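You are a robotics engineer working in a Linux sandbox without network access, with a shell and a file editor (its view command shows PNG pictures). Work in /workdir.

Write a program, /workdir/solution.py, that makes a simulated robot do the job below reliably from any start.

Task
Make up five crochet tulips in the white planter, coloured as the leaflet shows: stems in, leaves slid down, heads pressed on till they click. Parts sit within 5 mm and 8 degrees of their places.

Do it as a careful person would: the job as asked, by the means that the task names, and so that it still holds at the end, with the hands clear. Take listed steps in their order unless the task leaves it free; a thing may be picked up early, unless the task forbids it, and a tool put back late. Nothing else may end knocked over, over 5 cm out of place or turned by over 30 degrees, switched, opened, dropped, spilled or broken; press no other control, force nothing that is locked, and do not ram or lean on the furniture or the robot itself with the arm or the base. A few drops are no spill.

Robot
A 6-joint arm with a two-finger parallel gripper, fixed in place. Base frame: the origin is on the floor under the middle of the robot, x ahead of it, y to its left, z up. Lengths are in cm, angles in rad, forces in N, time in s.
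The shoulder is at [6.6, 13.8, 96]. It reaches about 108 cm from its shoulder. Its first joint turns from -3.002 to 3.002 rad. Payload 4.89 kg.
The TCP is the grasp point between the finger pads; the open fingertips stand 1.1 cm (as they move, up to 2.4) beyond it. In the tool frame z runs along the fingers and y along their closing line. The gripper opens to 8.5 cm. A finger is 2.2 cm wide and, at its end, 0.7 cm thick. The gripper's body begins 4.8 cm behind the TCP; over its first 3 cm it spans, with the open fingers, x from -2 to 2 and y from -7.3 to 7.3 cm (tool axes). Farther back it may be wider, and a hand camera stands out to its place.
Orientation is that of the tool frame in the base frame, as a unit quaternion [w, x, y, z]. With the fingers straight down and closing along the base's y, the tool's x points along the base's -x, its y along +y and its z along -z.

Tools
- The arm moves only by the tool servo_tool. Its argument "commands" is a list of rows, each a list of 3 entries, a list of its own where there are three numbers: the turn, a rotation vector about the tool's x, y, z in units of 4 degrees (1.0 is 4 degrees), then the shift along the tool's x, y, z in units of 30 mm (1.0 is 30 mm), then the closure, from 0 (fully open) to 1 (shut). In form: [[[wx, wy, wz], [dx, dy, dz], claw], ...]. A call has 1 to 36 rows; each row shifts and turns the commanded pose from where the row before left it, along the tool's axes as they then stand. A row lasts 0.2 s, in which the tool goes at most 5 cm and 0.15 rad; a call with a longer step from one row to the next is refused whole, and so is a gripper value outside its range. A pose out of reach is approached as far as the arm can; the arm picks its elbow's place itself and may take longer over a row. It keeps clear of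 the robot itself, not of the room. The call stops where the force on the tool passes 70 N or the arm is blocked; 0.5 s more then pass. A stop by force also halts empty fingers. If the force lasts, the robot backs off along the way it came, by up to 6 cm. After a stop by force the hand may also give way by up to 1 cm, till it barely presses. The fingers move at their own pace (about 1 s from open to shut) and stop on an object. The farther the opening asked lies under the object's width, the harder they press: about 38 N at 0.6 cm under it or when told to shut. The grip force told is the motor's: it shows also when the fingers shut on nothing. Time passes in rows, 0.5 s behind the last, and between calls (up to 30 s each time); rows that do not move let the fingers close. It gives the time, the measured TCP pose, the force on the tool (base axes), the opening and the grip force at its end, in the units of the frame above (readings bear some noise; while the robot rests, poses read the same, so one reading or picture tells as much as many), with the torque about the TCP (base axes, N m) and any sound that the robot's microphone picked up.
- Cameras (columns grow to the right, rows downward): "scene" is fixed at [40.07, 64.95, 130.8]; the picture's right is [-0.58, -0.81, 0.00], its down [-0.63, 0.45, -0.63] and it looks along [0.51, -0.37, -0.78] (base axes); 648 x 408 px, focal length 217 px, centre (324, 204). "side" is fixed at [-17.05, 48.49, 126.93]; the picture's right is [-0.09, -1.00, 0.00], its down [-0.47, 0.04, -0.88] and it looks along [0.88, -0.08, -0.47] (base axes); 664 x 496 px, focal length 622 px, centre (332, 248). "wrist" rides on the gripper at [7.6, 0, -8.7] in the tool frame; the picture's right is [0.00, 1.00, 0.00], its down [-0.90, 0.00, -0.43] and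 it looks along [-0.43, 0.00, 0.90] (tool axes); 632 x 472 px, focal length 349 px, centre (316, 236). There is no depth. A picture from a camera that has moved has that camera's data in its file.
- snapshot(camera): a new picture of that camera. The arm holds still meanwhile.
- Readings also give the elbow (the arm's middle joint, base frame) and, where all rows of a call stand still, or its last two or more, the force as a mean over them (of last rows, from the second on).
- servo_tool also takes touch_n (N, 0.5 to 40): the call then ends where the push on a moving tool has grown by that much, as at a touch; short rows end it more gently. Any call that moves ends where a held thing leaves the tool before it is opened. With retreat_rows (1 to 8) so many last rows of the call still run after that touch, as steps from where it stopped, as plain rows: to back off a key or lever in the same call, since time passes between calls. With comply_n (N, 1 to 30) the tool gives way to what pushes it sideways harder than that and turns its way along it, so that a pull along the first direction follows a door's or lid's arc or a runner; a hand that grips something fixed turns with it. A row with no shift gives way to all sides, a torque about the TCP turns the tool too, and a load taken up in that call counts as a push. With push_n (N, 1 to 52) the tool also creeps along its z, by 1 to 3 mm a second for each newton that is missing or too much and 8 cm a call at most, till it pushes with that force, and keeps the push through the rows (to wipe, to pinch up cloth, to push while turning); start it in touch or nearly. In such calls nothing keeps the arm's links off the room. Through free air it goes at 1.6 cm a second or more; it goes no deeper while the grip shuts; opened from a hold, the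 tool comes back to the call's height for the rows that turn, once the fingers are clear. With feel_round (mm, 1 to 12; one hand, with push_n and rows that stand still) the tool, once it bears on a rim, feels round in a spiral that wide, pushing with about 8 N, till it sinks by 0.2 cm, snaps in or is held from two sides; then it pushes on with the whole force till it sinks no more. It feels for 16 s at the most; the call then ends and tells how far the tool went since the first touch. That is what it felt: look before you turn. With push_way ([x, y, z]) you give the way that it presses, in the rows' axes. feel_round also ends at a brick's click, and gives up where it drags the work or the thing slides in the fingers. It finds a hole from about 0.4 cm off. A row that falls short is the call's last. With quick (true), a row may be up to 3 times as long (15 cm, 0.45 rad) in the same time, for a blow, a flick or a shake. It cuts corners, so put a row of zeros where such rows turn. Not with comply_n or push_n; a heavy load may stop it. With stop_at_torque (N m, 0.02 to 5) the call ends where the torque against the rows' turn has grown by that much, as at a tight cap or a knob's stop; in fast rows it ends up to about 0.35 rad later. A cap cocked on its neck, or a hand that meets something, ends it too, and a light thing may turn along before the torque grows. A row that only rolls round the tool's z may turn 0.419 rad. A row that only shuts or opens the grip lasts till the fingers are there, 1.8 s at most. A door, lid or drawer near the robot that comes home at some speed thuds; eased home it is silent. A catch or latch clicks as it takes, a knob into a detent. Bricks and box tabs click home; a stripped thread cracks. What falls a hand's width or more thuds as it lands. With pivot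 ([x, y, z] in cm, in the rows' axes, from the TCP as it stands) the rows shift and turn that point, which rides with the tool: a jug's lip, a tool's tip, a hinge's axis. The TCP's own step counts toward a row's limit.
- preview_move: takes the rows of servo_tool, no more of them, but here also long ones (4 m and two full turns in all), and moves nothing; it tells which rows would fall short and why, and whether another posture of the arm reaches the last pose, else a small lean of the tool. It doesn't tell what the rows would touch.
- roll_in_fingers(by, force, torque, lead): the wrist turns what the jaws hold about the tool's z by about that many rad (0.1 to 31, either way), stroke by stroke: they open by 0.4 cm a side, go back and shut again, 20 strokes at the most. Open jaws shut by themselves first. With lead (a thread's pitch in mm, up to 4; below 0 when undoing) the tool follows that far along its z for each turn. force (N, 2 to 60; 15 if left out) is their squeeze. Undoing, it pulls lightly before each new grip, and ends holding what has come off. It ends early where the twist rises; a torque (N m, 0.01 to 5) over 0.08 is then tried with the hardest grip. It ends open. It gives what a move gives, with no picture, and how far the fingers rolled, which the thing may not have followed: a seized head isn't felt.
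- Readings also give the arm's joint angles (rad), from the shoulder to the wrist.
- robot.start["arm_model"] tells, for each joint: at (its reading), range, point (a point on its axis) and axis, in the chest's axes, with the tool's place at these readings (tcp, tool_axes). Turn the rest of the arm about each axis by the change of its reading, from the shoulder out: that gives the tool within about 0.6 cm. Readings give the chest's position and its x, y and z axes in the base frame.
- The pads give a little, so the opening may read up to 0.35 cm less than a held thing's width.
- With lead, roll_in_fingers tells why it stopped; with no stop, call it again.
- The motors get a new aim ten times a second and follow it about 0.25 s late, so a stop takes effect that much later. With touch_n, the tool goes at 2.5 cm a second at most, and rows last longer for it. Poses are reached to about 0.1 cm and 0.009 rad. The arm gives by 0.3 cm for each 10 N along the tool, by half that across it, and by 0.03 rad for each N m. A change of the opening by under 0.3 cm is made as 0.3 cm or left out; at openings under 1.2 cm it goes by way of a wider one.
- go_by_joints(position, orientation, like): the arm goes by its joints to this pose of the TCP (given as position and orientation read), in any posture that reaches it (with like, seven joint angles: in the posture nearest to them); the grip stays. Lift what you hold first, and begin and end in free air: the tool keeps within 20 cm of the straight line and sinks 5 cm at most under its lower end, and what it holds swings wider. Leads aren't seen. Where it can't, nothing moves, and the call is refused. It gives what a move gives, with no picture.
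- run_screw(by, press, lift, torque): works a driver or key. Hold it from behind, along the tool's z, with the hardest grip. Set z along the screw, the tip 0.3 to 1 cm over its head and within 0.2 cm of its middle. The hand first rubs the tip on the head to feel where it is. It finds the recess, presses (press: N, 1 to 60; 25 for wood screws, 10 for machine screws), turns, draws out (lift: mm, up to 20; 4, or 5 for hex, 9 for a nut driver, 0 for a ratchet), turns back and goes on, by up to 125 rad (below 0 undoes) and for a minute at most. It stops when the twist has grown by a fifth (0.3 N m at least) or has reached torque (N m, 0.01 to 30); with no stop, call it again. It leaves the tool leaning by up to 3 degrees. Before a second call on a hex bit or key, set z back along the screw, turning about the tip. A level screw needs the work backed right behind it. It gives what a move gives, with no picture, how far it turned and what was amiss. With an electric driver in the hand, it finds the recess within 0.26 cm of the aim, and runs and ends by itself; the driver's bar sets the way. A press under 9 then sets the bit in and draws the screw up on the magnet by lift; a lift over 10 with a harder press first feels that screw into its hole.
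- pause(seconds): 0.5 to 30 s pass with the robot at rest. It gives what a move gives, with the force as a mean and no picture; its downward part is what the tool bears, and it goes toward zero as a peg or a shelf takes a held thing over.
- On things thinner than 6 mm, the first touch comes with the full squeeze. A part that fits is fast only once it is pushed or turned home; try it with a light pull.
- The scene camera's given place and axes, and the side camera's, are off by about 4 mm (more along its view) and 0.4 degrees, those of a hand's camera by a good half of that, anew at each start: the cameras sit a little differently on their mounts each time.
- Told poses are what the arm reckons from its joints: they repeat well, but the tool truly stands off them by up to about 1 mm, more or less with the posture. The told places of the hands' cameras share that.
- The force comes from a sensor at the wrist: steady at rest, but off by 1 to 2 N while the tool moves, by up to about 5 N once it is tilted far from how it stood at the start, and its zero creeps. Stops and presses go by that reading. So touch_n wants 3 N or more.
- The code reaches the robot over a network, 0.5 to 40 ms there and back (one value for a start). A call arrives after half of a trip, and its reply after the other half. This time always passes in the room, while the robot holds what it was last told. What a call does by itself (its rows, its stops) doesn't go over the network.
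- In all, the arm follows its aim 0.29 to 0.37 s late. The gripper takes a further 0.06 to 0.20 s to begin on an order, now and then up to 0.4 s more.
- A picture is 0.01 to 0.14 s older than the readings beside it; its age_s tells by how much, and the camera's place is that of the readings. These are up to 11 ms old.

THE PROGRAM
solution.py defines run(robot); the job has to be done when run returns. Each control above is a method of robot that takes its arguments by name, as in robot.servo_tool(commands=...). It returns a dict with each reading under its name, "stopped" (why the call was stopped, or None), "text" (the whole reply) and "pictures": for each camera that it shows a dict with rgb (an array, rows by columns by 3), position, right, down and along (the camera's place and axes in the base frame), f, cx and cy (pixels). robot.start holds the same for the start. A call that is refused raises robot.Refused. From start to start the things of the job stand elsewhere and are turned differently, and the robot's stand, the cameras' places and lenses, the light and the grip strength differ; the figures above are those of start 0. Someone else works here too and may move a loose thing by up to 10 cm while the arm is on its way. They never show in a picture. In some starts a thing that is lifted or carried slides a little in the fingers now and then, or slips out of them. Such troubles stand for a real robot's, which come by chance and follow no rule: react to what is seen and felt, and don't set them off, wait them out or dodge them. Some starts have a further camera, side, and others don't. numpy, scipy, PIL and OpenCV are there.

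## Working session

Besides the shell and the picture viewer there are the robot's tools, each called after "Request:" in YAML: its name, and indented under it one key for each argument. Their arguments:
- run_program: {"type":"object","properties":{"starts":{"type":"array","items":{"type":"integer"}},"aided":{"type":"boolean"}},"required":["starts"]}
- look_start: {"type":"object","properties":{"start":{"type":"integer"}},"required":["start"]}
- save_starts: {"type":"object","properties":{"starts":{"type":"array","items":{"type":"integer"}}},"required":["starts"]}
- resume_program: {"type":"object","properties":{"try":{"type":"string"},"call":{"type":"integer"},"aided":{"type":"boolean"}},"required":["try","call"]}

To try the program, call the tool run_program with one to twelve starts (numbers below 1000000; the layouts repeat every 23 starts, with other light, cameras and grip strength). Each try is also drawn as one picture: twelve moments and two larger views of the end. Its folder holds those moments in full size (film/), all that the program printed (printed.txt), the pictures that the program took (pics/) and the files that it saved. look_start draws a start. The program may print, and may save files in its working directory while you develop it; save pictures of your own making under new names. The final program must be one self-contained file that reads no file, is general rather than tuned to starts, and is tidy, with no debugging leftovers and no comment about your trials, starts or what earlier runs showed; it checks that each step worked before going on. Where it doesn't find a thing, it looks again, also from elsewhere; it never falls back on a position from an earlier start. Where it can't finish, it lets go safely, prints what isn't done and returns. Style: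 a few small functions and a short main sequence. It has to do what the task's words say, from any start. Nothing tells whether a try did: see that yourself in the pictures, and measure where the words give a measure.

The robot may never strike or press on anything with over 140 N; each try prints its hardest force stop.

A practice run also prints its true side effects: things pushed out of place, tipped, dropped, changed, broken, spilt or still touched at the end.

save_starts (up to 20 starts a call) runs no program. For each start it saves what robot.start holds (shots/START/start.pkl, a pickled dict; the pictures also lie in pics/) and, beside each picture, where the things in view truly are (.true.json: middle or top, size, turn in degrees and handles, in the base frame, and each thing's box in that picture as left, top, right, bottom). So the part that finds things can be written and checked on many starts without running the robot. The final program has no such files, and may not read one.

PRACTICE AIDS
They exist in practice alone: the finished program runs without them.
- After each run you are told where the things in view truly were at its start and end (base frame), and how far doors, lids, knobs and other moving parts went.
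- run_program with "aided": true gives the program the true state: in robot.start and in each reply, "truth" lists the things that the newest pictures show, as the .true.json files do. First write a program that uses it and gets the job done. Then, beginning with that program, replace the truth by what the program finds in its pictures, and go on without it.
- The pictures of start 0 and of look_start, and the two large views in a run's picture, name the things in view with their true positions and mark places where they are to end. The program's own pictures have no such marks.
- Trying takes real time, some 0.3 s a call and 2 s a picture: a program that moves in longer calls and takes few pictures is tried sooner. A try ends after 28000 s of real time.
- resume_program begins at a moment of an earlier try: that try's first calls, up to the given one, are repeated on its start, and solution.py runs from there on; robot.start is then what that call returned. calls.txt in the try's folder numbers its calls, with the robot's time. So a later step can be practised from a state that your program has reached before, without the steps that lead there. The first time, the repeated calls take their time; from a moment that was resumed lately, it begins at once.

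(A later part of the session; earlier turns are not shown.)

```bash
cd /workdir && ls && wc -l src/* && cat src/a_geo.py src/c_view.py
```

```text
base0.py
cal.py
cal0.npy
cs.py
dev.py
g.py
lib0.py
pics
rect.py
runs
shapecal.py
sheet.py
shots
sim.py
solution.py
src
start0
survey.py
t1.py
t2.py
t3.py
t4.py
t5.py
v
  227 src/a_geo.py
  173 src/c_view.py
  174 src/d_parts.py
  211 src/e_find.py
  148 src/f_plan.py
  124 src/g_hand.py
  212 src/h_skills.py
  156 src/i_job.py
    4 src/survey_only.py
    6 src/z_dev.py
 1435 total
"""Makes up five crochet tulips in the white planter: stems in, leaves down, heads clicked on.

The hand camera finds the parts by fitting their outlines; a small planner picks a grip that
suits both the place where a part lies and the place where it goes. Lengths are in cm.
"""
import copy
import functools
import itertools

import cv2
import numpy as np
from scipy import ndimage
from scipy.optimize import least_squares
from scipy.spatial.transform import Rotation

X, Y, Z = np.eye(3)
DEG = np.pi / 180


class Trouble(Exception):
    """A step did not go as planned; the state has to be looked at again."""


# ---------------------------------------------------------------- frames (4 x 4 matrices)

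def unit(v):
    v = np.asarray(v, float)
    return v / np.maximum(np.linalg.norm(v, axis=-1, keepdims=True), 1e-9)


def shift(v):
    v = np.asarray(v, float)
    T = np.broadcast_to(np.eye(4), v.shape[:-1] + (4, 4)).copy()
    T[..., :3, 3] = v
    return T


def turn(rotvec):
    rotvec = np.asarray(rotvec, float)
    T = shift(np.zeros_like(rotvec))
    T[..., :3, :3] = Rotation.from_rotvec(rotvec.reshape(-1, 3)).as_matrix().reshape(T[..., :3, :3].shape)
    return T


def frame(origin, z, y):
    """The frame at origin with this z axis, its y axis as near to y as can be."""
    z = unit(z)
    x = unit(np.cross(y, z))
    T = shift(origin + 0 * x)
    T[..., :3, 0], T[..., :3, 1], T[..., :3, 2] = x, np.cross(z, x), z
    return T


def inverse(T):
    return np.linalg.inv(T)


def place(T):
    return T[..., :3, 3]


def axis(T, k=2):
    return T[..., :3, k]


def carry(T, points):
    return points @ np.swapaxes(T[..., :3, :3], -1, -2) + T[..., None, :3, 3]


def rotvec(T):
    return Rotation.from_matrix(T[..., :3, :3]).as_rotvec()


def heading(angle):
    angle = np.asarray(angle, float)
    return np.stack([np.cos(angle), np.sin(angle), 0 * angle], -1)


def between(a, b):
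    return np.arccos(np.clip(np.sum(unit(a) * unit(b), -1), -1, 1))


def apart(A, B):
    return np.linalg.norm(place(A) - place(B), axis=-1)


def blend(A, B, fractions):
    """Poses on the straight way from A to B."""
    s = np.asarray(fractions, float)[:, None]
    return shift(s * (place(B) - place(A))) @ A @ turn(s * rotvec(inverse(A) @ B))


def grid(*ranges):
    return np.stack(np.meshgrid(*ranges, indexing="ij"), -1)


# ---------------------------------------------------------------- the arm and the hand

UPPER_ARM, FOREARM, SIDE_STEP, WRIST_LINK, TOOL_LENGTH = 42.5, 39.2, 13.4, 10.0, 24.2
JOINT_LOW = np.array([-2.9, -1.5, 0.22, -1.05, 0.45, -2.99])
JOINT_HIGH = np.array([2.9, 1.85, 2.72, 4.65, 2.69, 2.99])
FULL_GAP = 8.5
CAMERA = frame(np.array([7.58, 0.0, -8.72]), [-0.4303, 0, 0.9027], [-0.9027, 0, -0.4303])


class Arm:
    """Kinematics of the arm in its elbow-up posture."""

    def __init__(self, start):
        self.shoulder = np.add(start["chest position"], start["arm_model"]["point"][0])

    def links(self, q):
        """Elbow, end of the forearm, the two wrist centres and the tool's pose."""
        out = heading(q[..., 0])
        side = np.cross(Z, out)
        lift, bend, pitch, yaw, roll = (q[..., k, None] for k in range(1, 6))
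        tip = lift + bend - pitch
        link = out * np.cos(tip) - Z * np.sin(tip)
        z = (-Z * np.cos(tip) - out * np.sin(tip)) * np.sin(yaw) + side * np.cos(yaw)
        x = -link * np.cos(roll) - np.cross(z, link) * np.sin(roll)
        elbow = self.shoulder + UPPER_ARM * (out * np.sin(lift) + Z * np.cos(lift))
        fore = elbow + FOREARM * (out * np.sin(lift + bend) + Z * np.cos(lift + bend))
        inner = fore + SIDE_STEP * side
        outer = inner + WRIST_LINK * link
        return elbow, fore, inner, outer, frame(outer + TOOL_LENGTH * z, z, np.cross(z, x))

    def pose(self, q):
        return self.links(q)[-1]

    def joints(self, T):
        """Joint angles for tool poses; not a number where they are out of reach."""
        x, z = axis(T, 0), axis(T)
        w = place(T) - TOOL_LENGTH * z - self.shoulder
        with np.errstate(invalid="ignore"):
            pan = np.arctan2(w[..., 1], w[..., 0]) - np.arcsin(SIDE_STEP / np.hypot(w[..., 0], w[..., 1]))
            out = heading(pan)
            side = np.cross(Z, out)
            link = unit(np.cross(z, side))
            w = w - WRIST_LINK * link
            far, up = np.sum(w * out, -1), w[..., 2]
            bend = np.arccos((far ** 2 + up ** 2 - UPPER_ARM ** 2 - FOREARM ** 2) / (2 * UPPER_ARM * FOREARM))
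        lift = np.arctan2(far, up) - np.arctan2(FOREARM * np.sin(bend), UPPER_ARM + FOREARM * np.cos(bend))
        pitch = lift + bend - np.arctan2(-link[..., 2], np.sum(link * out, -1))
        roll = np.arctan2(-np.sum(x * np.cross(z, link), -1), -np.sum(x * link, -1))
        return np.stack([pan, lift, bend, pitch, between(z, side), roll], -1)

    @staticmethod
    def slack(q):
        """How far the nearest joint is from the end of its useful range (below 0: beyond it)."""
        return np.nan_to_num(np.minimum(q - JOINT_LOW, JOINT_HIGH - q).min(-1), nan=-1.0)

    def balls(self, q):
        """Centres and radii of balls that fill the forearm and the wrist."""
        elbow, fore, inner, outer, T = self.links(q)
        s = np.linspace(0, 1, 4)[:, None]
        ends = ((fore + 0.45 * (elbow - fore), fore), (fore, inner + 0.2 * (inner - fore)),
                (inner, outer), (outer - 2 * axis(T), outer + 7 * axis(T)))
        centres = np.concatenate([a[..., None, :] + s * (b - a)[..., None, :] for a, b in ends], -2)
        return centres, np.repeat([4.8, 4.6, 4.4, 4.3], 4)


def knuckle(gap):
    """Where the finger's inner link meets the finger: y and z in the tool's frame."""
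    y = gap / 2 + 0.75
    return np.array([0, y, -7.75 + np.sqrt(5.73 ** 2 - (y - 1.3) ** 2)])


def fingertip(gap):
    return knuckle(gap)[2] + 4.45


def solid(T, half, radius=0.0):
    """A box with rounded edges; with no width it is a rod, with no size a ball."""
    return T, np.asarray(half, float), radius


def bar(a, b, width, radius):
    a, b = np.asarray(a, float), np.asarray(b, float)
    return solid(frame((a + b) / 2, b - a, np.cross(b - a, X + 1e-3 * Y)), [width, 0, np.linalg.norm(b - a) / 2], radius)


def hand_solids(gap):
    k = knuckle(gap)
    swing = np.arcsin((k[1] - 1.3) / 5.73)
    outer = k + [0, 2.0, -0.6]
    driver = np.array([0, 3.06, -8.35]) + 3.2 * np.array([0, np.sin(swing + 1.03), np.cos(swing + 1.03)])
    finger = [solid(shift([0, gap / 2 + 0.35, k[2] + 2.57]), [0.8, 0.05, 1.58], 0.3),
              solid(shift([0, gap / 2 + 0.98, k[2] + 2.1]), [0.5, 0.02, 1.45], 0.3),
              bar(k, outer, 0.75, 0.6), bar(k, [0, 1.3, -7.75], 1.35, 0.6), bar(outer, driver, 0.85, 0.65)]
    body = [solid(shift([0, 0, -6.0]), [0.5, 1.0, 0], 1.1), solid(shift([0, 0, -8.6]), [0, 2.3, 0], 2.2),
            solid(shift([0, 0, -12.2]), [1.7, 1.7, 0], 2.0), solid(shift([0, 0, -15.5]), [0, 0, 1.0], 3.9),
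            solid(shift([-4.45, 0, -10.35]), [0.3, 0.5, 0.9], 1.1),
            solid(CAMERA @ shift([0, 0, -1.2]), [0.5, 0.5, 0.3], 1.15), bar([7, 0, -10.9], [3.7, 0, -12.3], 0, 1.0)]
    return finger + [(turn(np.pi * Z) @ T, h, r) for T, h, r in finger] + body


def balls_of(solids):
    """Centres and radii of balls that fill these solids."""
    centres, radii = [], []
    for T, half, radius in solids:
        counts = [1 if h < 0.1 else int(np.ceil(2 * h / (1.7 * radius))) + 1 for h in half]
        points = grid(*(np.linspace(-h, h, n) * (n > 1) for h, n in zip(half, counts))).reshape(-1, 3)
        centres.append(carry(T, points))
        radii.append(np.full(len(points), radius + max(h * (n == 1) for h, n in zip(half, counts))))
    return np.concatenate(centres), np.concatenate(radii)


def corners(T, half, radius):
    return carry(T, grid([-1, 1], [-1, 1], [-1, 1]).reshape(-1, 3) * (half + radius))


def distance(points, body):
    """Signed distance of points from a solid."""
    T, half, radius = body
    d = np.abs((points - place(T)) @ T[:3, :3]) - half
    return np.linalg.norm(np.maximum(d, 0), axis=-1) + np.minimum(d.max(-1), 0) - radius


def blocks_sight(eye, points, body):
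    """Whether a solid's box lies between the eye and each point."""
    T, half, radius = body
    start, way = (eye - place(T)) @ T[:3, :3], (points - eye) @ T[:3, :3]
    way = np.where(np.abs(way) < 1e-9, 1e-9, way)
    a, b = (-half - radius - start) / way, (half + radius - start) / way
    enter, leave = np.minimum(a, b).max(-1), np.maximum(a, b).min(-1)
    return (enter < leave) & (enter < 1) & (enter > 0)


# ---------------------------------------------------------------- pictures

OTHER, TABLE, GREEN, PINK, RED, YELLOW, WOOD, SOIL, PALE, HIDDEN = range(10)
PITCH, SOIL_TOP = 5.2, 5.3
SOIL_CHROMA = np.array([0.39, -0.28])
HOLES = np.outer(np.arange(-2, 3), PITCH * X) + SOIL_TOP * Z


class Lens:
    """What is learnt about a camera: how it sits on its mount, and its colour cast."""

    def __init__(self):
        self.mount = np.eye(4)
        self.cast = np.zeros(2)


def chroma(rgb):
    """Logarithms of red and of blue over green."""
    smooth = np.log(cv2.GaussianBlur(rgb.astype(np.float32), (0, 0), 0.7) + 3)
    return smooth[..., ::2] - smooth[..., 1:2]


def colour_labels(rgb, cast):
    r, b = np.moveaxis(chroma(rgb) - cast, -1, 0)
    warm = (r > 0.08) & (b < -0.13)
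    rules = ((GREEN, (r < -0.33) & (b < -0.2) & (r + b < -0.72)),
             (PINK, (r > 0.5) & (b > 0.3 * r)), (RED, (r > 0.95) & (b > -0.15)),
             (YELLOW, (r > -0.2) & (b < -0.45 - 0.9 * np.maximum(r, -r))),
             (SOIL, warm & (r > 0.25) & (r > -0.95 * b)), (WOOD, (r > -0.05) & (b < -0.22)),
             (TABLE, (r < -0.12) & (r > -0.55) & (b > -0.3 * r) & (b < 0.5)),
             (PALE, (np.abs(r) < 0.25) & (np.abs(b) < 0.3)))
    labels = np.select([rule for _, rule in rules], [label for label, _ in rules], OTHER).astype(np.uint8)
    yellow = (labels == YELLOW).astype(np.uint8)
    labels[yellow > cv2.morphologyEx(yellow, cv2.MORPH_OPEN, np.ones((5, 5)))] = OTHER
    return labels


def pixels(image, uv):
    """Bilinear samples of an image."""
    flat = uv.reshape(-1, 1, 2).astype(np.float32)
    parts = [cv2.remap(image, flat[k:k + 30000], None, cv2.INTER_LINEAR, borderMode=cv2.BORDER_REPLICATE)
             for k in range(0, len(flat), 30000)]
    return np.concatenate(parts).reshape(uv.shape[:-1] + image.shape[2:])


class View:
    """One picture, with its camera and, for the hand camera, the hand that is in it."""

    def __init__(self, picture, lens, gap=None):
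        self.rgb, self.lens, self.f = np.asarray(picture["rgb"]), lens, picture["f"]
        self.centre = np.array([picture["cx"], picture["cy"]]) - 0.5
        self.told = frame(np.asarray(picture["position"], float), picture["along"], picture["down"])
        self.tool = self.told @ inverse(CAMERA)
        self.hand = [] if gap is None else [(self.tool @ T, h, r) for T, h, r in hand_solids(gap)[:10]]
        self.relabel()

    @property
    def camera(self):
        return self.told @ self.lens.mount

    def relabel(self):
        self.labels = colour_labels(self.rgb, self.lens.cast)
        covered = cv2.dilate(self.mask([corners(*body) for body in self.hand]), np.ones((9, 9))) > 0
        self.labels[covered & ~np.isin(self.labels, (GREEN, PINK, RED, YELLOW))] = HIDDEN

    def from_tool(self):
        """The same picture with the tool's frame as the world."""
        view = copy.copy(self)
        view.told = CAMERA
        return view

    def project(self, points):
        camera = self.camera
        local = (points - place(camera)) @ camera[:3, :3]
        return local[..., :2] / np.maximum(local[..., 2:], 0.5) * self.f + self.centre

    def rays(self, uv):
        return unit(np.concatenate([(uv - self.centre) / self.f, np.ones_like(uv[..., :1])], -1)) @ self.camera[:3, :3].T

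    def on_level(self, uv, height):
        """Where the rays through these pixels meet a level plane."""
        eye, rays = place(self.camera), self.rays(uv)
        return eye + rays * (height - eye[2]) / np.minimum(rays[..., 2:], -1e-3)

    def label_at(self, uv):
        column, row = np.moveaxis(np.rint(np.clip(uv, -9, 9999)).astype(int), -1, 0)
        rows, columns = self.labels.shape
        inside = (column >= 0) & (column < columns) & (row >= 0) & (row < rows)
        return np.where(inside, self.labels[row * inside, column * inside], HIDDEN)

    def label_of(self, points):
        return self.label_at(self.project(points))

    def mask(self, clouds):
        """The pixels that these convex point clouds cover."""
        image = np.zeros(self.rgb.shape[:2], np.uint8)
        for cloud in clouds:
            uv = np.clip(self.project(cloud), -3000, 3000)
            cv2.fillConvexPoly(image, cv2.convexHull(np.rint(uv * 8).astype(np.int32)), 1, shift=3)
        return image


def find_rings(view):
    """Pixel centres of the white rings round the holes in the brown soil."""
    rgb = view.rgb.astype(np.float32)
    blue = cv2.GaussianBlur(rgb[..., 2], (0, 0), 0.6)
    relief = cv2.morphologyEx(blue, cv2.MORPH_TOPHAT, np.ones((13, 13)))
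    bright = (relief > 0.45 * cv2.dilate(relief, np.ones((7, 7)))) & (relief > 12)
    contours, nesting = cv2.findContours(bright.astype(np.uint8), cv2.RETR_CCOMP, cv2.CHAIN_APPROX_NONE)
    found = []
    for k, contour in enumerate(contours):
        if nesting[0, k, 2] < 0 or nesting[0, k, 3] >= 0 or not 16 < len(contour) < 160:
            continue
        _, size, _ = cv2.fitEllipse(contour)
        if abs(cv2.contourArea(contour) / (np.pi * size[0] * size[1] / 4) - 1) > 0.1 or min(size) < 0.35 * max(size):
            continue
        disc = cv2.drawContours(np.zeros(blue.shape, np.uint8), [contour], 0, 1, -1)
        wide = cv2.dilate(disc, np.ones((5, 5)))
        soil = np.median(rgb[cv2.dilate(wide, np.ones((5, 5))) > wide], 0)
        white = np.percentile(blue[disc > 0], 85)
        if soil[0] > 1.15 * soil[1] and soil[0] > 1.35 * soil[2] and white > 1.5 * soil[2]:
            weight = np.maximum(np.clip((blue - soil[2]) / (white - soil[2]), 0, 1) * wide, cv2.erode(disc, None))
            found.append(ndimage.center_of_mass(weight)[::-1])
    return np.reshape(found, (-1, 2))


def level_pose(x):
    return shift(x[:3]) @ turn(x[3] * Z)


def planter_from_rings(view):
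    """The planter's pose from a picture that shows all five of its holes, or None."""
    rings = find_rings(view)
    for ends in itertools.combinations(rings, 2):
        a, b = view.on_level(np.array(ends), place(view.camera)[2] - 1)
        scale = 4 * PITCH / np.linalg.norm(b - a)
        middle = place(view.camera) + scale * ((a + b) / 2 - place(view.camera))
        pose = level_pose(np.append(middle - SOIL_TOP * Z, np.arctan2(*(b - a)[1::-1])))
        misses = np.linalg.norm(view.project(carry(pose, HOLES))[:, None] - rings, axis=-1).min(1)
        if misses.max() < 2 and 10 < scale < 70:
            return pose if axis(pose, 1) @ middle > 0 else pose @ turn(np.pi * Z)
    return None


def calibrate(views, planter):
    """Fits the camera's mount and the planter's pose to the holes as seen from several sides."""
    lens, sightings = views[0].lens, []
    for view in views:
        for ring in find_rings(view):
            misses = np.linalg.norm(view.project(carry(planter, HOLES)) - ring, axis=-1)
            if misses.min() < 16:
                sightings.append((view, misses.argmin(), ring))

    def errors(x):
        lens.mount = shift(x[4:7]) @ turn(x[7:])
        holes = carry(planter @ level_pose(x), HOLES)
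        return np.concatenate([(view.project(holes[k]) - ring) / 0.4 for view, k, ring in sightings]
                              + [x[4:7] / 0.2, x[7:] / 0.004])

    best = least_squares(errors, np.zeros(10), loss="soft_l1", f_scale=2.0).x
    errors(best)
    return planter @ level_pose(best)



def balance_colours(views, planter):
    """Takes the camera's colour cast from the planter's soil."""
    soil = carry(planter, grid(np.linspace(-12, 12, 25), [-1.8, 1.8], [SOIL_TOP]).reshape(-1, 3))
    samples = [pixels(chroma(view.rgb), view.project(soil))[view.label_of(soil) != HIDDEN] for view in views]
    views[0].lens.cast = np.median(np.concatenate(samples), 0) - SOIL_CHROMA
    for view in views:
        view.relabel()
```

```bash
cd /workdir && cat src/d_parts.py src/e_find.py
```

```text
# ---------------------------------------------------------------- the things and their outlines

STEM_LENGTH, STEM_DEPTH, SOCKET_DEPTH = 14.2, 3.7, 1.2
BLADE = shift([0.85, 0, 1.29]) @ turn(21.1 * DEG * Y)
BLADE_EDGE = [[0, 0.22], [0.75, 0.67], [1.88, 1.03], [3.23, 1.17], [4.65, 1.04], [6.0, 0.69], [6.9, 0.35], [7.5, 0.03]]
CALYX = [[0, 0.66], [0.33, 1.13], [0.72, 1.36], [1.1, 1.52]]
PETALS = [[1.1, 1.5], [1.67, 1.69], [2.31, 1.77], [3.0, 1.76], [3.68, 1.6], [4.32, 1.33], [4.89, 0.97]]
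HALF_TURN = turn(np.pi * Z)


def lathe(profile):
    return np.concatenate([r * heading(np.arange(24) * 15 * DEG) + z * Z for z, r in profile])


def block_solid(half):
    return solid(shift(half[2] * Z), half)


def rod(low, high, radius, x=0.0):
    return solid(shift([x, 0, (low + high) / 2]), [0, 0, (high - low) / 2 - radius], radius)


class Shape:
    """A kind of thing: convex pieces of one colour each, and solids for keeping clear of it."""

    def __init__(self, name, pieces, solids, middle, probes):
        self.name, self.pieces, self.solids, self.middle = name, pieces, solids, middle * Z
        self.colour = pieces[0][0]
        self.probes = [(label, np.reshape(points, (-1, 3)) - self.middle) for label, points in probes]


def stem_shape():
    pieces = [(GREEN, lathe([[0, 0.39], [13.0, 0.39]])), (PALE, lathe([[13.0, 0.265], [14.05, 0.265], [14.2, 0.15]]))]
    return Shape("stem", pieces, [rod(0, STEM_LENGTH, 0.4)], 8.0, [(GREEN, np.outer(np.linspace(3.5, 12.5, 9), Z))])


def leaf_shape():
    blade = np.array([[0.175 * x * w, y * w, z] for z, w in BLADE_EDGE for x, y in ((1, 0), (-1, 0), (0, 1), (0, -1))])
    inner = np.array([[0, y, z] for z, w in ((1.5, 0.4), (3.3, 0.8), (5.0, 0.6), (6.6, 0)) for y in (-w, w)])
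    sides = (BLADE, HALF_TURN @ BLADE)
    pieces = [(GREEN, lathe([[0.1, 0.87], [2.7, 0.87]]))] + [(GREEN, carry(side, blade)) for side in sides]
    solids = [solid(shift(1.4 * Z), [0.2, 0.2, 0.8], 0.6)]
    solids += [solid(side @ shift(z * Z), [0, y, length], 0.25) for side in sides for z, y, length in ((3.3, 0.85, 2.0), (4.2, 0.2, 3.15))]
    tube = [[0, y, z] for y in (-0.5, 0.5) for z in (0.4, 1.4, 2.4)]
    return Shape("leaf", pieces, solids, 1.4, [(GREEN, np.concatenate([tube] + [carry(side, inner) for side in sides]))])


def head_shape(colour):
    solids = [solid(shift(z * Z), [0, 0, 0], radius) for z, radius in ((1.3, 1.4), (2.4, 1.8), (3.6, 1.5))]
    probes = [(colour, np.outer([1.8, 2.6, 3.4, 4.2, 4.6], Z)), (GREEN, np.outer([0.3, 0.6], Z))]
    return Shape("head", [(colour, lathe(PETALS)), (GREEN, lathe(CALYX))], solids, 2.4, probes)


def box_shape(name, colour, half, face, extras=()):
    """A box that stands on the table; face is the part of it that has the colour."""
    top = face[:, 2].max()
    probes = grid(*(np.linspace(0.5 - size, size - 0.5, n) for size, n in zip(face.max(0), (7, 2))), [top - 0.2])
    return Shape(name, [(colour, face)], [block_solid(half), *extras], top - 0.2, [(colour, probes)])


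def wood_shape(name, half, extras=()):
    return box_shape(name, WOOD, half, corners(*block_solid(half)), extras)


STEM, LEAF = stem_shape(), leaf_shape()
HEADS = {colour: head_shape(colour) for colour in (PINK, YELLOW, RED)}
BLOCK = wood_shape("block", [7.5, 4.5, 1.5])
RACK = wood_shape("rack", [12.7, 2.48, 0.7], [rod(1.0, 2.9, 0.35, x) for x in HOLES[:, 0]])
PLANTER = box_shape("planter", SOIL, [13.7, 3.7, 2.75], grid([-13.1, 13.1], [-3.1, 3.1], [5.5]).reshape(-1, 3))
RING = Shape("ring", [(PALE, lathe([[0, 0.69]]))], [], 0, [])
TIP = Shape("tip", [(GREEN, lathe([[9.5, 0.39], [13.0, 0.39]])), STEM.pieces[1]], [], STEM_LENGTH, [])
STANDING = (PLANTER, BLOCK, RACK)


class Thing:
    def __init__(self, shape, pose):
        self.shape, self.pose = shape, pose

    @property
    def middle(self):
        return carry(self.pose, self.shape.middle[None])[0]

    @property
    def solids(self):
        return [(self.pose @ T, half, radius) for T, half, radius in self.shape.solids]


def outline(view, thing):
    """Points on a thing's outline in a view, their outward directions and the colour within."""
    hulls = []
    for label, cloud in thing.shape.pieces:
        cloud = carry(thing.pose, cloud)
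        uv = view.project(cloud)
        order = cv2.convexHull(uv.astype(np.float32), returnPoints=False)[:, 0]
        order = np.append(order, order[0])
        outward = unit(np.diff(uv[order], axis=0))[:, ::-1] * [1, -1]
        hulls.append((label, cloud[order], uv[order], outward, np.linalg.norm(cloud.mean(0) - place(view.camera))))
    found = []
    for label, rim, uv, outward, depth in hulls:
        run = np.append(0, np.cumsum(np.linalg.norm(np.diff(uv, axis=0), axis=1)))
        count = int(np.clip(run[-1] / 5, 8, 70))
        side, part = np.divmod(np.interp((np.arange(count) + 0.5) / count * run[-1], run, np.arange(len(run))), 1)
        side = np.minimum(side.astype(int), len(outward) - 1)
        points = rim[side] + part[:, None] * (rim[side + 1] - rim[side])
        seen = np.ones(count, bool)
        for other, _, other_uv, other_outward, other_depth in hulls:
            if other_uv is not uv and (other == label or other_depth < depth):
                seen &= np.sum((view.project(points)[:, None] - other_uv[:-1]) * other_outward, -1).max(1) > 1.5
        found.append((points[seen], outward[side[seen]], np.full(seen.sum(), label)))
    return [np.concatenate(column) for column in zip(*found)]


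def edge_offsets(view, uv, outward, colours, reach):
    """How far outward from each pixel its colour ends; not a number where no edge is near."""
    steps = np.arange(-reach, reach + 4.0)
    labels = view.label_at(uv[:, None] + steps[:, None] * outward[:, None])
    inside = labels == colours[:, None]
    outside = ~inside & (labels != HIDDEN)
    ends = inside[:, :-3] & outside[:, 1:-2] & outside[:, 2:-1] & outside[:, 3:]
    offsets = steps[np.where(ends, np.abs(steps[:-3] + 0.5), np.inf).argmin(1)] + 0.5
    for _ in range(2):
        across = offsets[:, None] + np.linspace(-2, 2, 9)
        profile = pixels(view.rgb, uv[:, None] + across[..., None] * outward[:, None]).astype(float)
        contrast = profile[:, :1] - profile[:, -1:]
        share = np.sum((profile - profile[:, -1:]) * contrast, -1) / (np.sum(contrast ** 2, -1) + 1)
        offsets = offsets - 2.25 + 0.5 * np.clip(share, 0, 1).sum(1)
    return np.where(ends.any(1), offsets, np.nan)


def compare(view, thing, screens, reach):
    """For each outline point in sight: how far the picture's edge is from it, and how it follows the pose."""
    points, outward, colours = outline(view, thing)
    eye, uv = place(view.camera), view.project(points)
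    depth = (points - eye) @ axis(view.camera)
    seen = (view.label_at(uv + 3 * outward) != HIDDEN) & (depth > 3)
    for body in screens if seen.any() else ():
        seen &= ~blocks_sight(eye, points + 0.2 * unit(eye - points), body)
    if not seen.any():
        return np.zeros(0), np.zeros((0, 6))
    points, outward, uv = points[seen], outward[seen], uv[seen]
    pull = np.column_stack([view.f * outward, -np.sum(outward * (uv - view.centre), 1)]) @ view.camera[:3, :3].T
    pull /= depth[seen, None]
    return edge_offsets(view, uv, outward, colours[seen], reach), np.hstack([pull, np.cross(points - thing.middle, pull)])


def support(thing, views, screens=(), slack=1.5):
    """The share of a thing's visible outline that lies on edges in the pictures, and how much is visible."""
    offsets = np.concatenate([compare(view, thing, screens, int(slack) + 2)[0] for view in views])
    return np.sum(np.abs(offsets) < slack) / (len(offsets) + 3), len(offsets)


def fit(thing, views, screens=(), doubt=(2, 2, 2, 0.5, 0.5, 0.5), reach=12):
    """The thing moved so that its outline follows the pictures; doubt bounds its shift and turn."""
    moved, trust = Thing(thing.shape, thing.pose), np.diag(1 / np.square(doubt))
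    for _ in range(16):
        error = np.append(moved.middle - thing.middle, rotvec(moved.pose @ inverse(thing.pose)))
        normal, push = trust.copy(), -trust @ error
        for view in views:
            offsets, slopes = compare(view, moved, screens, reach)
            found = np.isfinite(offsets)
            offsets, slopes = offsets[found], slopes[found]
            weights = 40 / (found.sum() + 20) / (1 + (3 * offsets / reach) ** 2)
            normal += slopes.T @ (weights[:, None] * slopes)
            push += slopes.T @ (weights * offsets)
        step = np.linalg.solve(normal, push)
        moved.pose = shift(moved.middle + step[:3]) @ turn(step[3:]) @ shift(-moved.middle) @ moved.pose
        change = np.linalg.norm(step * [1, 1, 1, 3, 3, 3])
        if reach == 3 and change < 0.015:
            break
        reach = max(3, reach * 2 // 3) if change < 0.3 else reach
    moved.spread = np.linalg.inv(normal)
    return moved


# ---------------------------------------------------------------- finding the things

CELL = 0.4
SPACE_LOW, SPACE_HIGH = np.array([-56, -40, 0.2]), np.array([40, 24, 13.5])
YARN = (GREEN, PINK, RED, YELLOW)


class Evidence:
    """How well the pictures agree that each cell of the space over the table has a colour."""

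    def __init__(self, views, planter):
        self.origin = planter.pose
        local = grid(*(np.arange(low, high, CELL) for low, high in zip(SPACE_LOW, SPACE_HIGH)))
        self.cells = carry(self.origin, local.reshape(-1, 3)).reshape(local.shape)
        labels = np.array([view.label_of(self.cells) for view in views])
        self.share = {}
        for colour in YARN + (WOOD, SOIL):
            ayes = (labels == colour).sum(0)
            some = ayes >= 2
            noes = np.zeros(some.sum())
            for view, seen in zip(views, labels[:, some]):
                against = (seen != colour) * np.select([np.isin(seen, (HIDDEN, OTHER)), np.isin(seen, YARN)], [0, 0.2], 1)
                noes += against * ~blocks_sight(place(view.camera), self.cells[some] + 0.5 * Z, planter.solids[0])
            self.share[colour] = np.zeros(some.shape, np.float32)
            self.share[colour][some] = ayes[some] / (ayes[some] + 1.5 * noes + 1)

    def explain(self, thing):
        """Clears the cells that a thing takes up, so that it is not found twice."""
        for colour, _ in thing.shape.probes:
            cells = np.nonzero(self.share[colour])
            near = np.min([distance(self.cells[cells], body) for body in thing.solids], 0) < 0.6
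            self.share[colour][tuple(index[near] for index in cells)] = 0

    def keep_within(self, ground):
        for colour, share in self.share.items():
            cells = np.nonzero(share)
            overhang = 8.0 if colour == GREEN else 3.0
            share[cells] *= (ground.inside(self.cells[cells]) > -overhang) & (distance(self.cells[cells], ground.walls[0]) > 0.3)

    def guesses(self, shape, count=5):
        """The poses that put the most of a shape into cells of its colours."""
        turns, rim = turns_of(shape), 20
        thick = ndimage.uniform_filter(self.share[shape.colour], 3)
        if shape in STANDING:
            thick *= np.abs(self.cells[..., 2] - place(self.origin)[2] - shape.middle[2]) < 0.55 * CELL
        budget = int(2e7 / len(turns) / sum(len(points) for _, points in shape.probes))
        cells = np.argwhere(thick > 0.1)
        cells = cells[np.argsort(-thick[tuple(cells.T)])[:budget]]
        middles, scores = self.cells[tuple(cells.T)], 0
        for label, points in shape.probes:
            share = np.pad(ndimage.maximum_filter(self.share[label], 2) + self.share[label], rim) / 2
            strides = np.array(share.strides) // share.itemsize
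            offsets = np.rint(carry(turns, points) / CELL).astype(int) @ strides
            scores = scores + share.take(((cells + rim) @ strides)[:, None, None] + offsets, mode="clip").sum(-1)
        scores /= sum(len(points) for _, points in shape.probes)
        while count and scores.max(initial=0) > 0.3:
            i, j = np.unravel_index(scores.argmax(), scores.shape)
            pose = shift(middles[i] - place(self.origin)) @ self.origin @ turns[j] @ shift(-shape.middle)
            pose[2, 3] = place(self.origin)[2] if shape in STANDING else pose[2, 3]
            yield Thing(shape, pose)
            if shape.name == "head":
                yield Thing(shape, shift(middles[i] - shape.middle))
            alike = between(axis(turns), axis(turns[j])) < 0.6
            scores[np.ix_(np.linalg.norm(middles - middles[i], axis=1) < 2.0, alike)] = 0
            count -= 1


def directions(count):
    height = 1 - 2 * np.arange(count) / (count - 1)
    return heading(np.arange(count) * 2.39996) * np.sqrt(1 - height ** 2)[:, None] + height[:, None] * Z


def turns_of(shape):
    """A net over the ways in which a thing of this shape can be turned."""
    spins = turn(np.outer(np.arange(0, np.pi, (3 if shape in STANDING else 12) * DEG), Z))
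    if shape in STANDING:
        return spins
    ways = directions(500 if shape is STEM else 200)
    tilts = frame(np.zeros(3), ways[(ways[:, 2] > -0.3) | (shape.name == "head")], [0.6, 0.8, 0.01])
    return (tilts[:, None] @ spins).reshape(-1, 4, 4) if shape is LEAF else tilts


class Ground:
    """A map of the table top: where it is bare, where it ends, and where the leaflet stands."""

    def __init__(self, views, planter):
        self.local = grid(np.arange(-70, 50, CELL), np.arange(-50, 50, CELL), [0])[:, :, 0]
        self.origin, self.cells = planter.pose, carry(planter.pose, self.local)
        labels = np.array([view.label_of(self.cells) for view in views])
        blue, seen = (labels == TABLE).sum(0), (labels != HIDDEN).sum(0)
        patches, _ = ndimage.label(ndimage.binary_opening(blue >= np.maximum(1, 0.15 * seen), iterations=2))
        sizes = np.bincount(patches.ravel())
        self.bare = (patches > 0) & (sizes[patches] > 0.05 * sizes[1:].max(initial=0))
        if not self.bare.any():
            raise Trouble("the table is not in sight")
        self.rim = cv2.convexHull(self.cells[self.bare][:, :2].astype(np.float32))[:, 0]
        self.walls = self.leaflet()
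        self.strange = ~self.bare & (seen >= 2) & ((labels == PALE).sum(0) < 0.5 * seen)

    def inside(self, points):
        """How far points are within the table's rim."""
        inward = unit(np.roll(self.rim, -1, 0) - self.rim)[:, ::-1] * [-1, 1]
        return (points[..., :2] @ inward.T - np.sum(self.rim * inward, 1)).min(-1)

    def leaflet(self):
        """Solids for the leaning leaflet and the wall, from the line where the table ends behind the planter."""
        beyond = ndimage.maximum_filter1d(np.roll(self.bare, -1, 1), 24, 1, origin=-12)
        edge = self.local[self.bare & ~beyond & (self.local[..., 1] > 2)]
        angles = np.arange(-45, 45, 0.5) * DEG
        offsets = heading(angles + np.pi / 2) @ edge[np.abs(edge[:, 0]) < 18].T
        votes = np.array([np.histogram(row, np.arange(4, 34, CELL))[0] for row in offsets])
        i, j = np.unravel_index(ndimage.uniform_filter1d(votes * 1.0, 3, 1).argmax(), votes.shape)
        line = turn(angles[i] * Z) @ shift((4 + (j + 0.5) * CELL) * Y)
        along = carry(inverse(line), edge)
        along = along[(np.abs(along[:, 1]) < 0.7) & (np.abs(along[:, 0]) < 40), 0]
        foot = self.origin @ line @ shift(np.mean(np.percentile(along, [2, 98])) * X if len(along) else 0 * X)
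        return [solid(foot @ turn(-27 * DEG * X) @ shift([0, 6, 15]), [22, 6, 15]), solid(foot @ shift([0, 29, 40]), [90, 10, 40])]

    def clutter(self, things):
        """Tall boxes over whatever else stands on the table."""
        strange = self.strange & (self.inside(self.cells) > 1.0)
        points = self.cells[strange]
        far = distance(points + 6 * Z, self.walls[0]) > 6
        for body in (body for thing in things for body in thing.solids):
            far &= distance(points, body) > 2.5
        strange[strange] = far
        patches, count = ndimage.label(ndimage.binary_opening(strange, np.ones((3, 3))))
        boxes = [cv2.minAreaRect(self.cells[patches == k + 1][:, :2].astype(np.float32)) for k in range(count)]
        return [solid(level_pose([*centre, place(self.origin)[2] + 5, angle * DEG]), [size[0] / 2, size[1] / 2, 5], 1.0)
                for centre, size, angle in boxes]


def at_rest(thing):
    """Takes out the small tilt that the fit leaves in a thing which stands upright or a head which lies."""
    up = axis(thing.pose)
    for rest in [Z] + [unit(up * [1, 1, 0])] * (thing.shape.name == "head" and abs(up[2]) < 0.5):
        if between(up, rest) < 3.5 * DEG:
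            thing.pose = shift(thing.middle) @ turn(np.cross(up, rest)) @ shift(-thing.middle) @ thing.pose
    return thing


def share_missing(thing, view, screens):
    """The share of a thing's body at which a picture shows only what lies behind it."""
    points = carry(thing.pose, thing.shape.probes[0][1] + thing.shape.middle)
    labels = view.label_of(points)
    for body in screens:
        labels[blocks_sight(place(view.camera), points, body)] = HIDDEN
    behind = (TABLE,) if thing.shape in STANDING else (TABLE, WOOD, SOIL, PALE)
    return np.isin(labels, behind).sum() / (np.sum(labels != HIDDEN) + 2)


WANTED = ((PLANTER, 1), (BLOCK, 1), (RACK, 2), (HEADS[RED], 1), (HEADS[YELLOW], 2), (HEADS[PINK], 2), (LEAF, 5), (STEM, 5))


class Bench:
    """Everything that is known to be on the table."""

    def __init__(self, planter):
        self.planter, self.things, self.fixed = planter, [planter], []

    @property
    def level(self):
        return place(self.planter.pose)[2]

    def of(self, shape):
        return [thing for thing in self.things if thing.shape is shape]

    def screens(self, shape=None):
        """The boxes that may hide a part."""
        return [thing.solids[0] for thing in self.things if thing.shape in STANDING and shape not in STANDING]

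    def solids(self, without=()):
        return self.fixed + [body for thing in self.things if thing not in without for body in thing.solids]

    def confirm(self, guesses, views):
        """Adds the guess that fits the pictures best, if it fits well enough and is not known yet."""
        best, enough = None, 0.4
        for guess in guesses:
            standing, screens = guess.shape in STANDING, self.screens(guess.shape)
            thing = fit(guess, views, screens, (2, 2, 0.01, 0.001, 0.001, 0.3) if standing else (2, 2, 2, 0.5, 0.5, 0.5))
            share, count = support(thing, views, screens, 2.5 if standing else 1.5)
            if share > max(enough, 0.4 if standing else 0.55) and count > 30 and all(np.linalg.norm(thing.middle - other.middle) > 1.5 for other in self.of(guess.shape)):
                best, enough = thing, share
            if enough > 0.78:
                break
        if best:
            best.share = enough  # dev
            self.things.append(at_rest(best))
        return best

    def study(self, views):
        """Finds everything anew, first where it was last."""
        known, self.things, self.ground = self.things, [], Ground(views, self.planter)
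        evidence = Evidence(views, self.planter)
        evidence.keep_within(self.ground)
        for shape, wanted in WANTED:
            tries = [[thing] for thing in known if thing.shape is shape] + [evidence.guesses(shape) for _ in range(wanted)]
            for guesses in tries:
                if len(self.of(shape)) < wanted and self.confirm(guesses, views):
                    evidence.explain(self.things[-1])
        self.planter = (self.of(PLANTER) or [self.planter])[0]
        self.fixed = self.ground.walls + self.ground.clutter(self.things)

    def glance(self, view):
        """Raises Trouble if a picture shows that something is no longer where it was."""
        for thing in self.things:
            near = np.linalg.norm(thing.middle - place(view.camera)) < 45
            if near and share_missing(thing, view, self.screens(thing.shape)) > (0.25 if thing.shape in STANDING else 0.55):
                raise Trouble(f"a {thing.shape.name} is not where it was")
```

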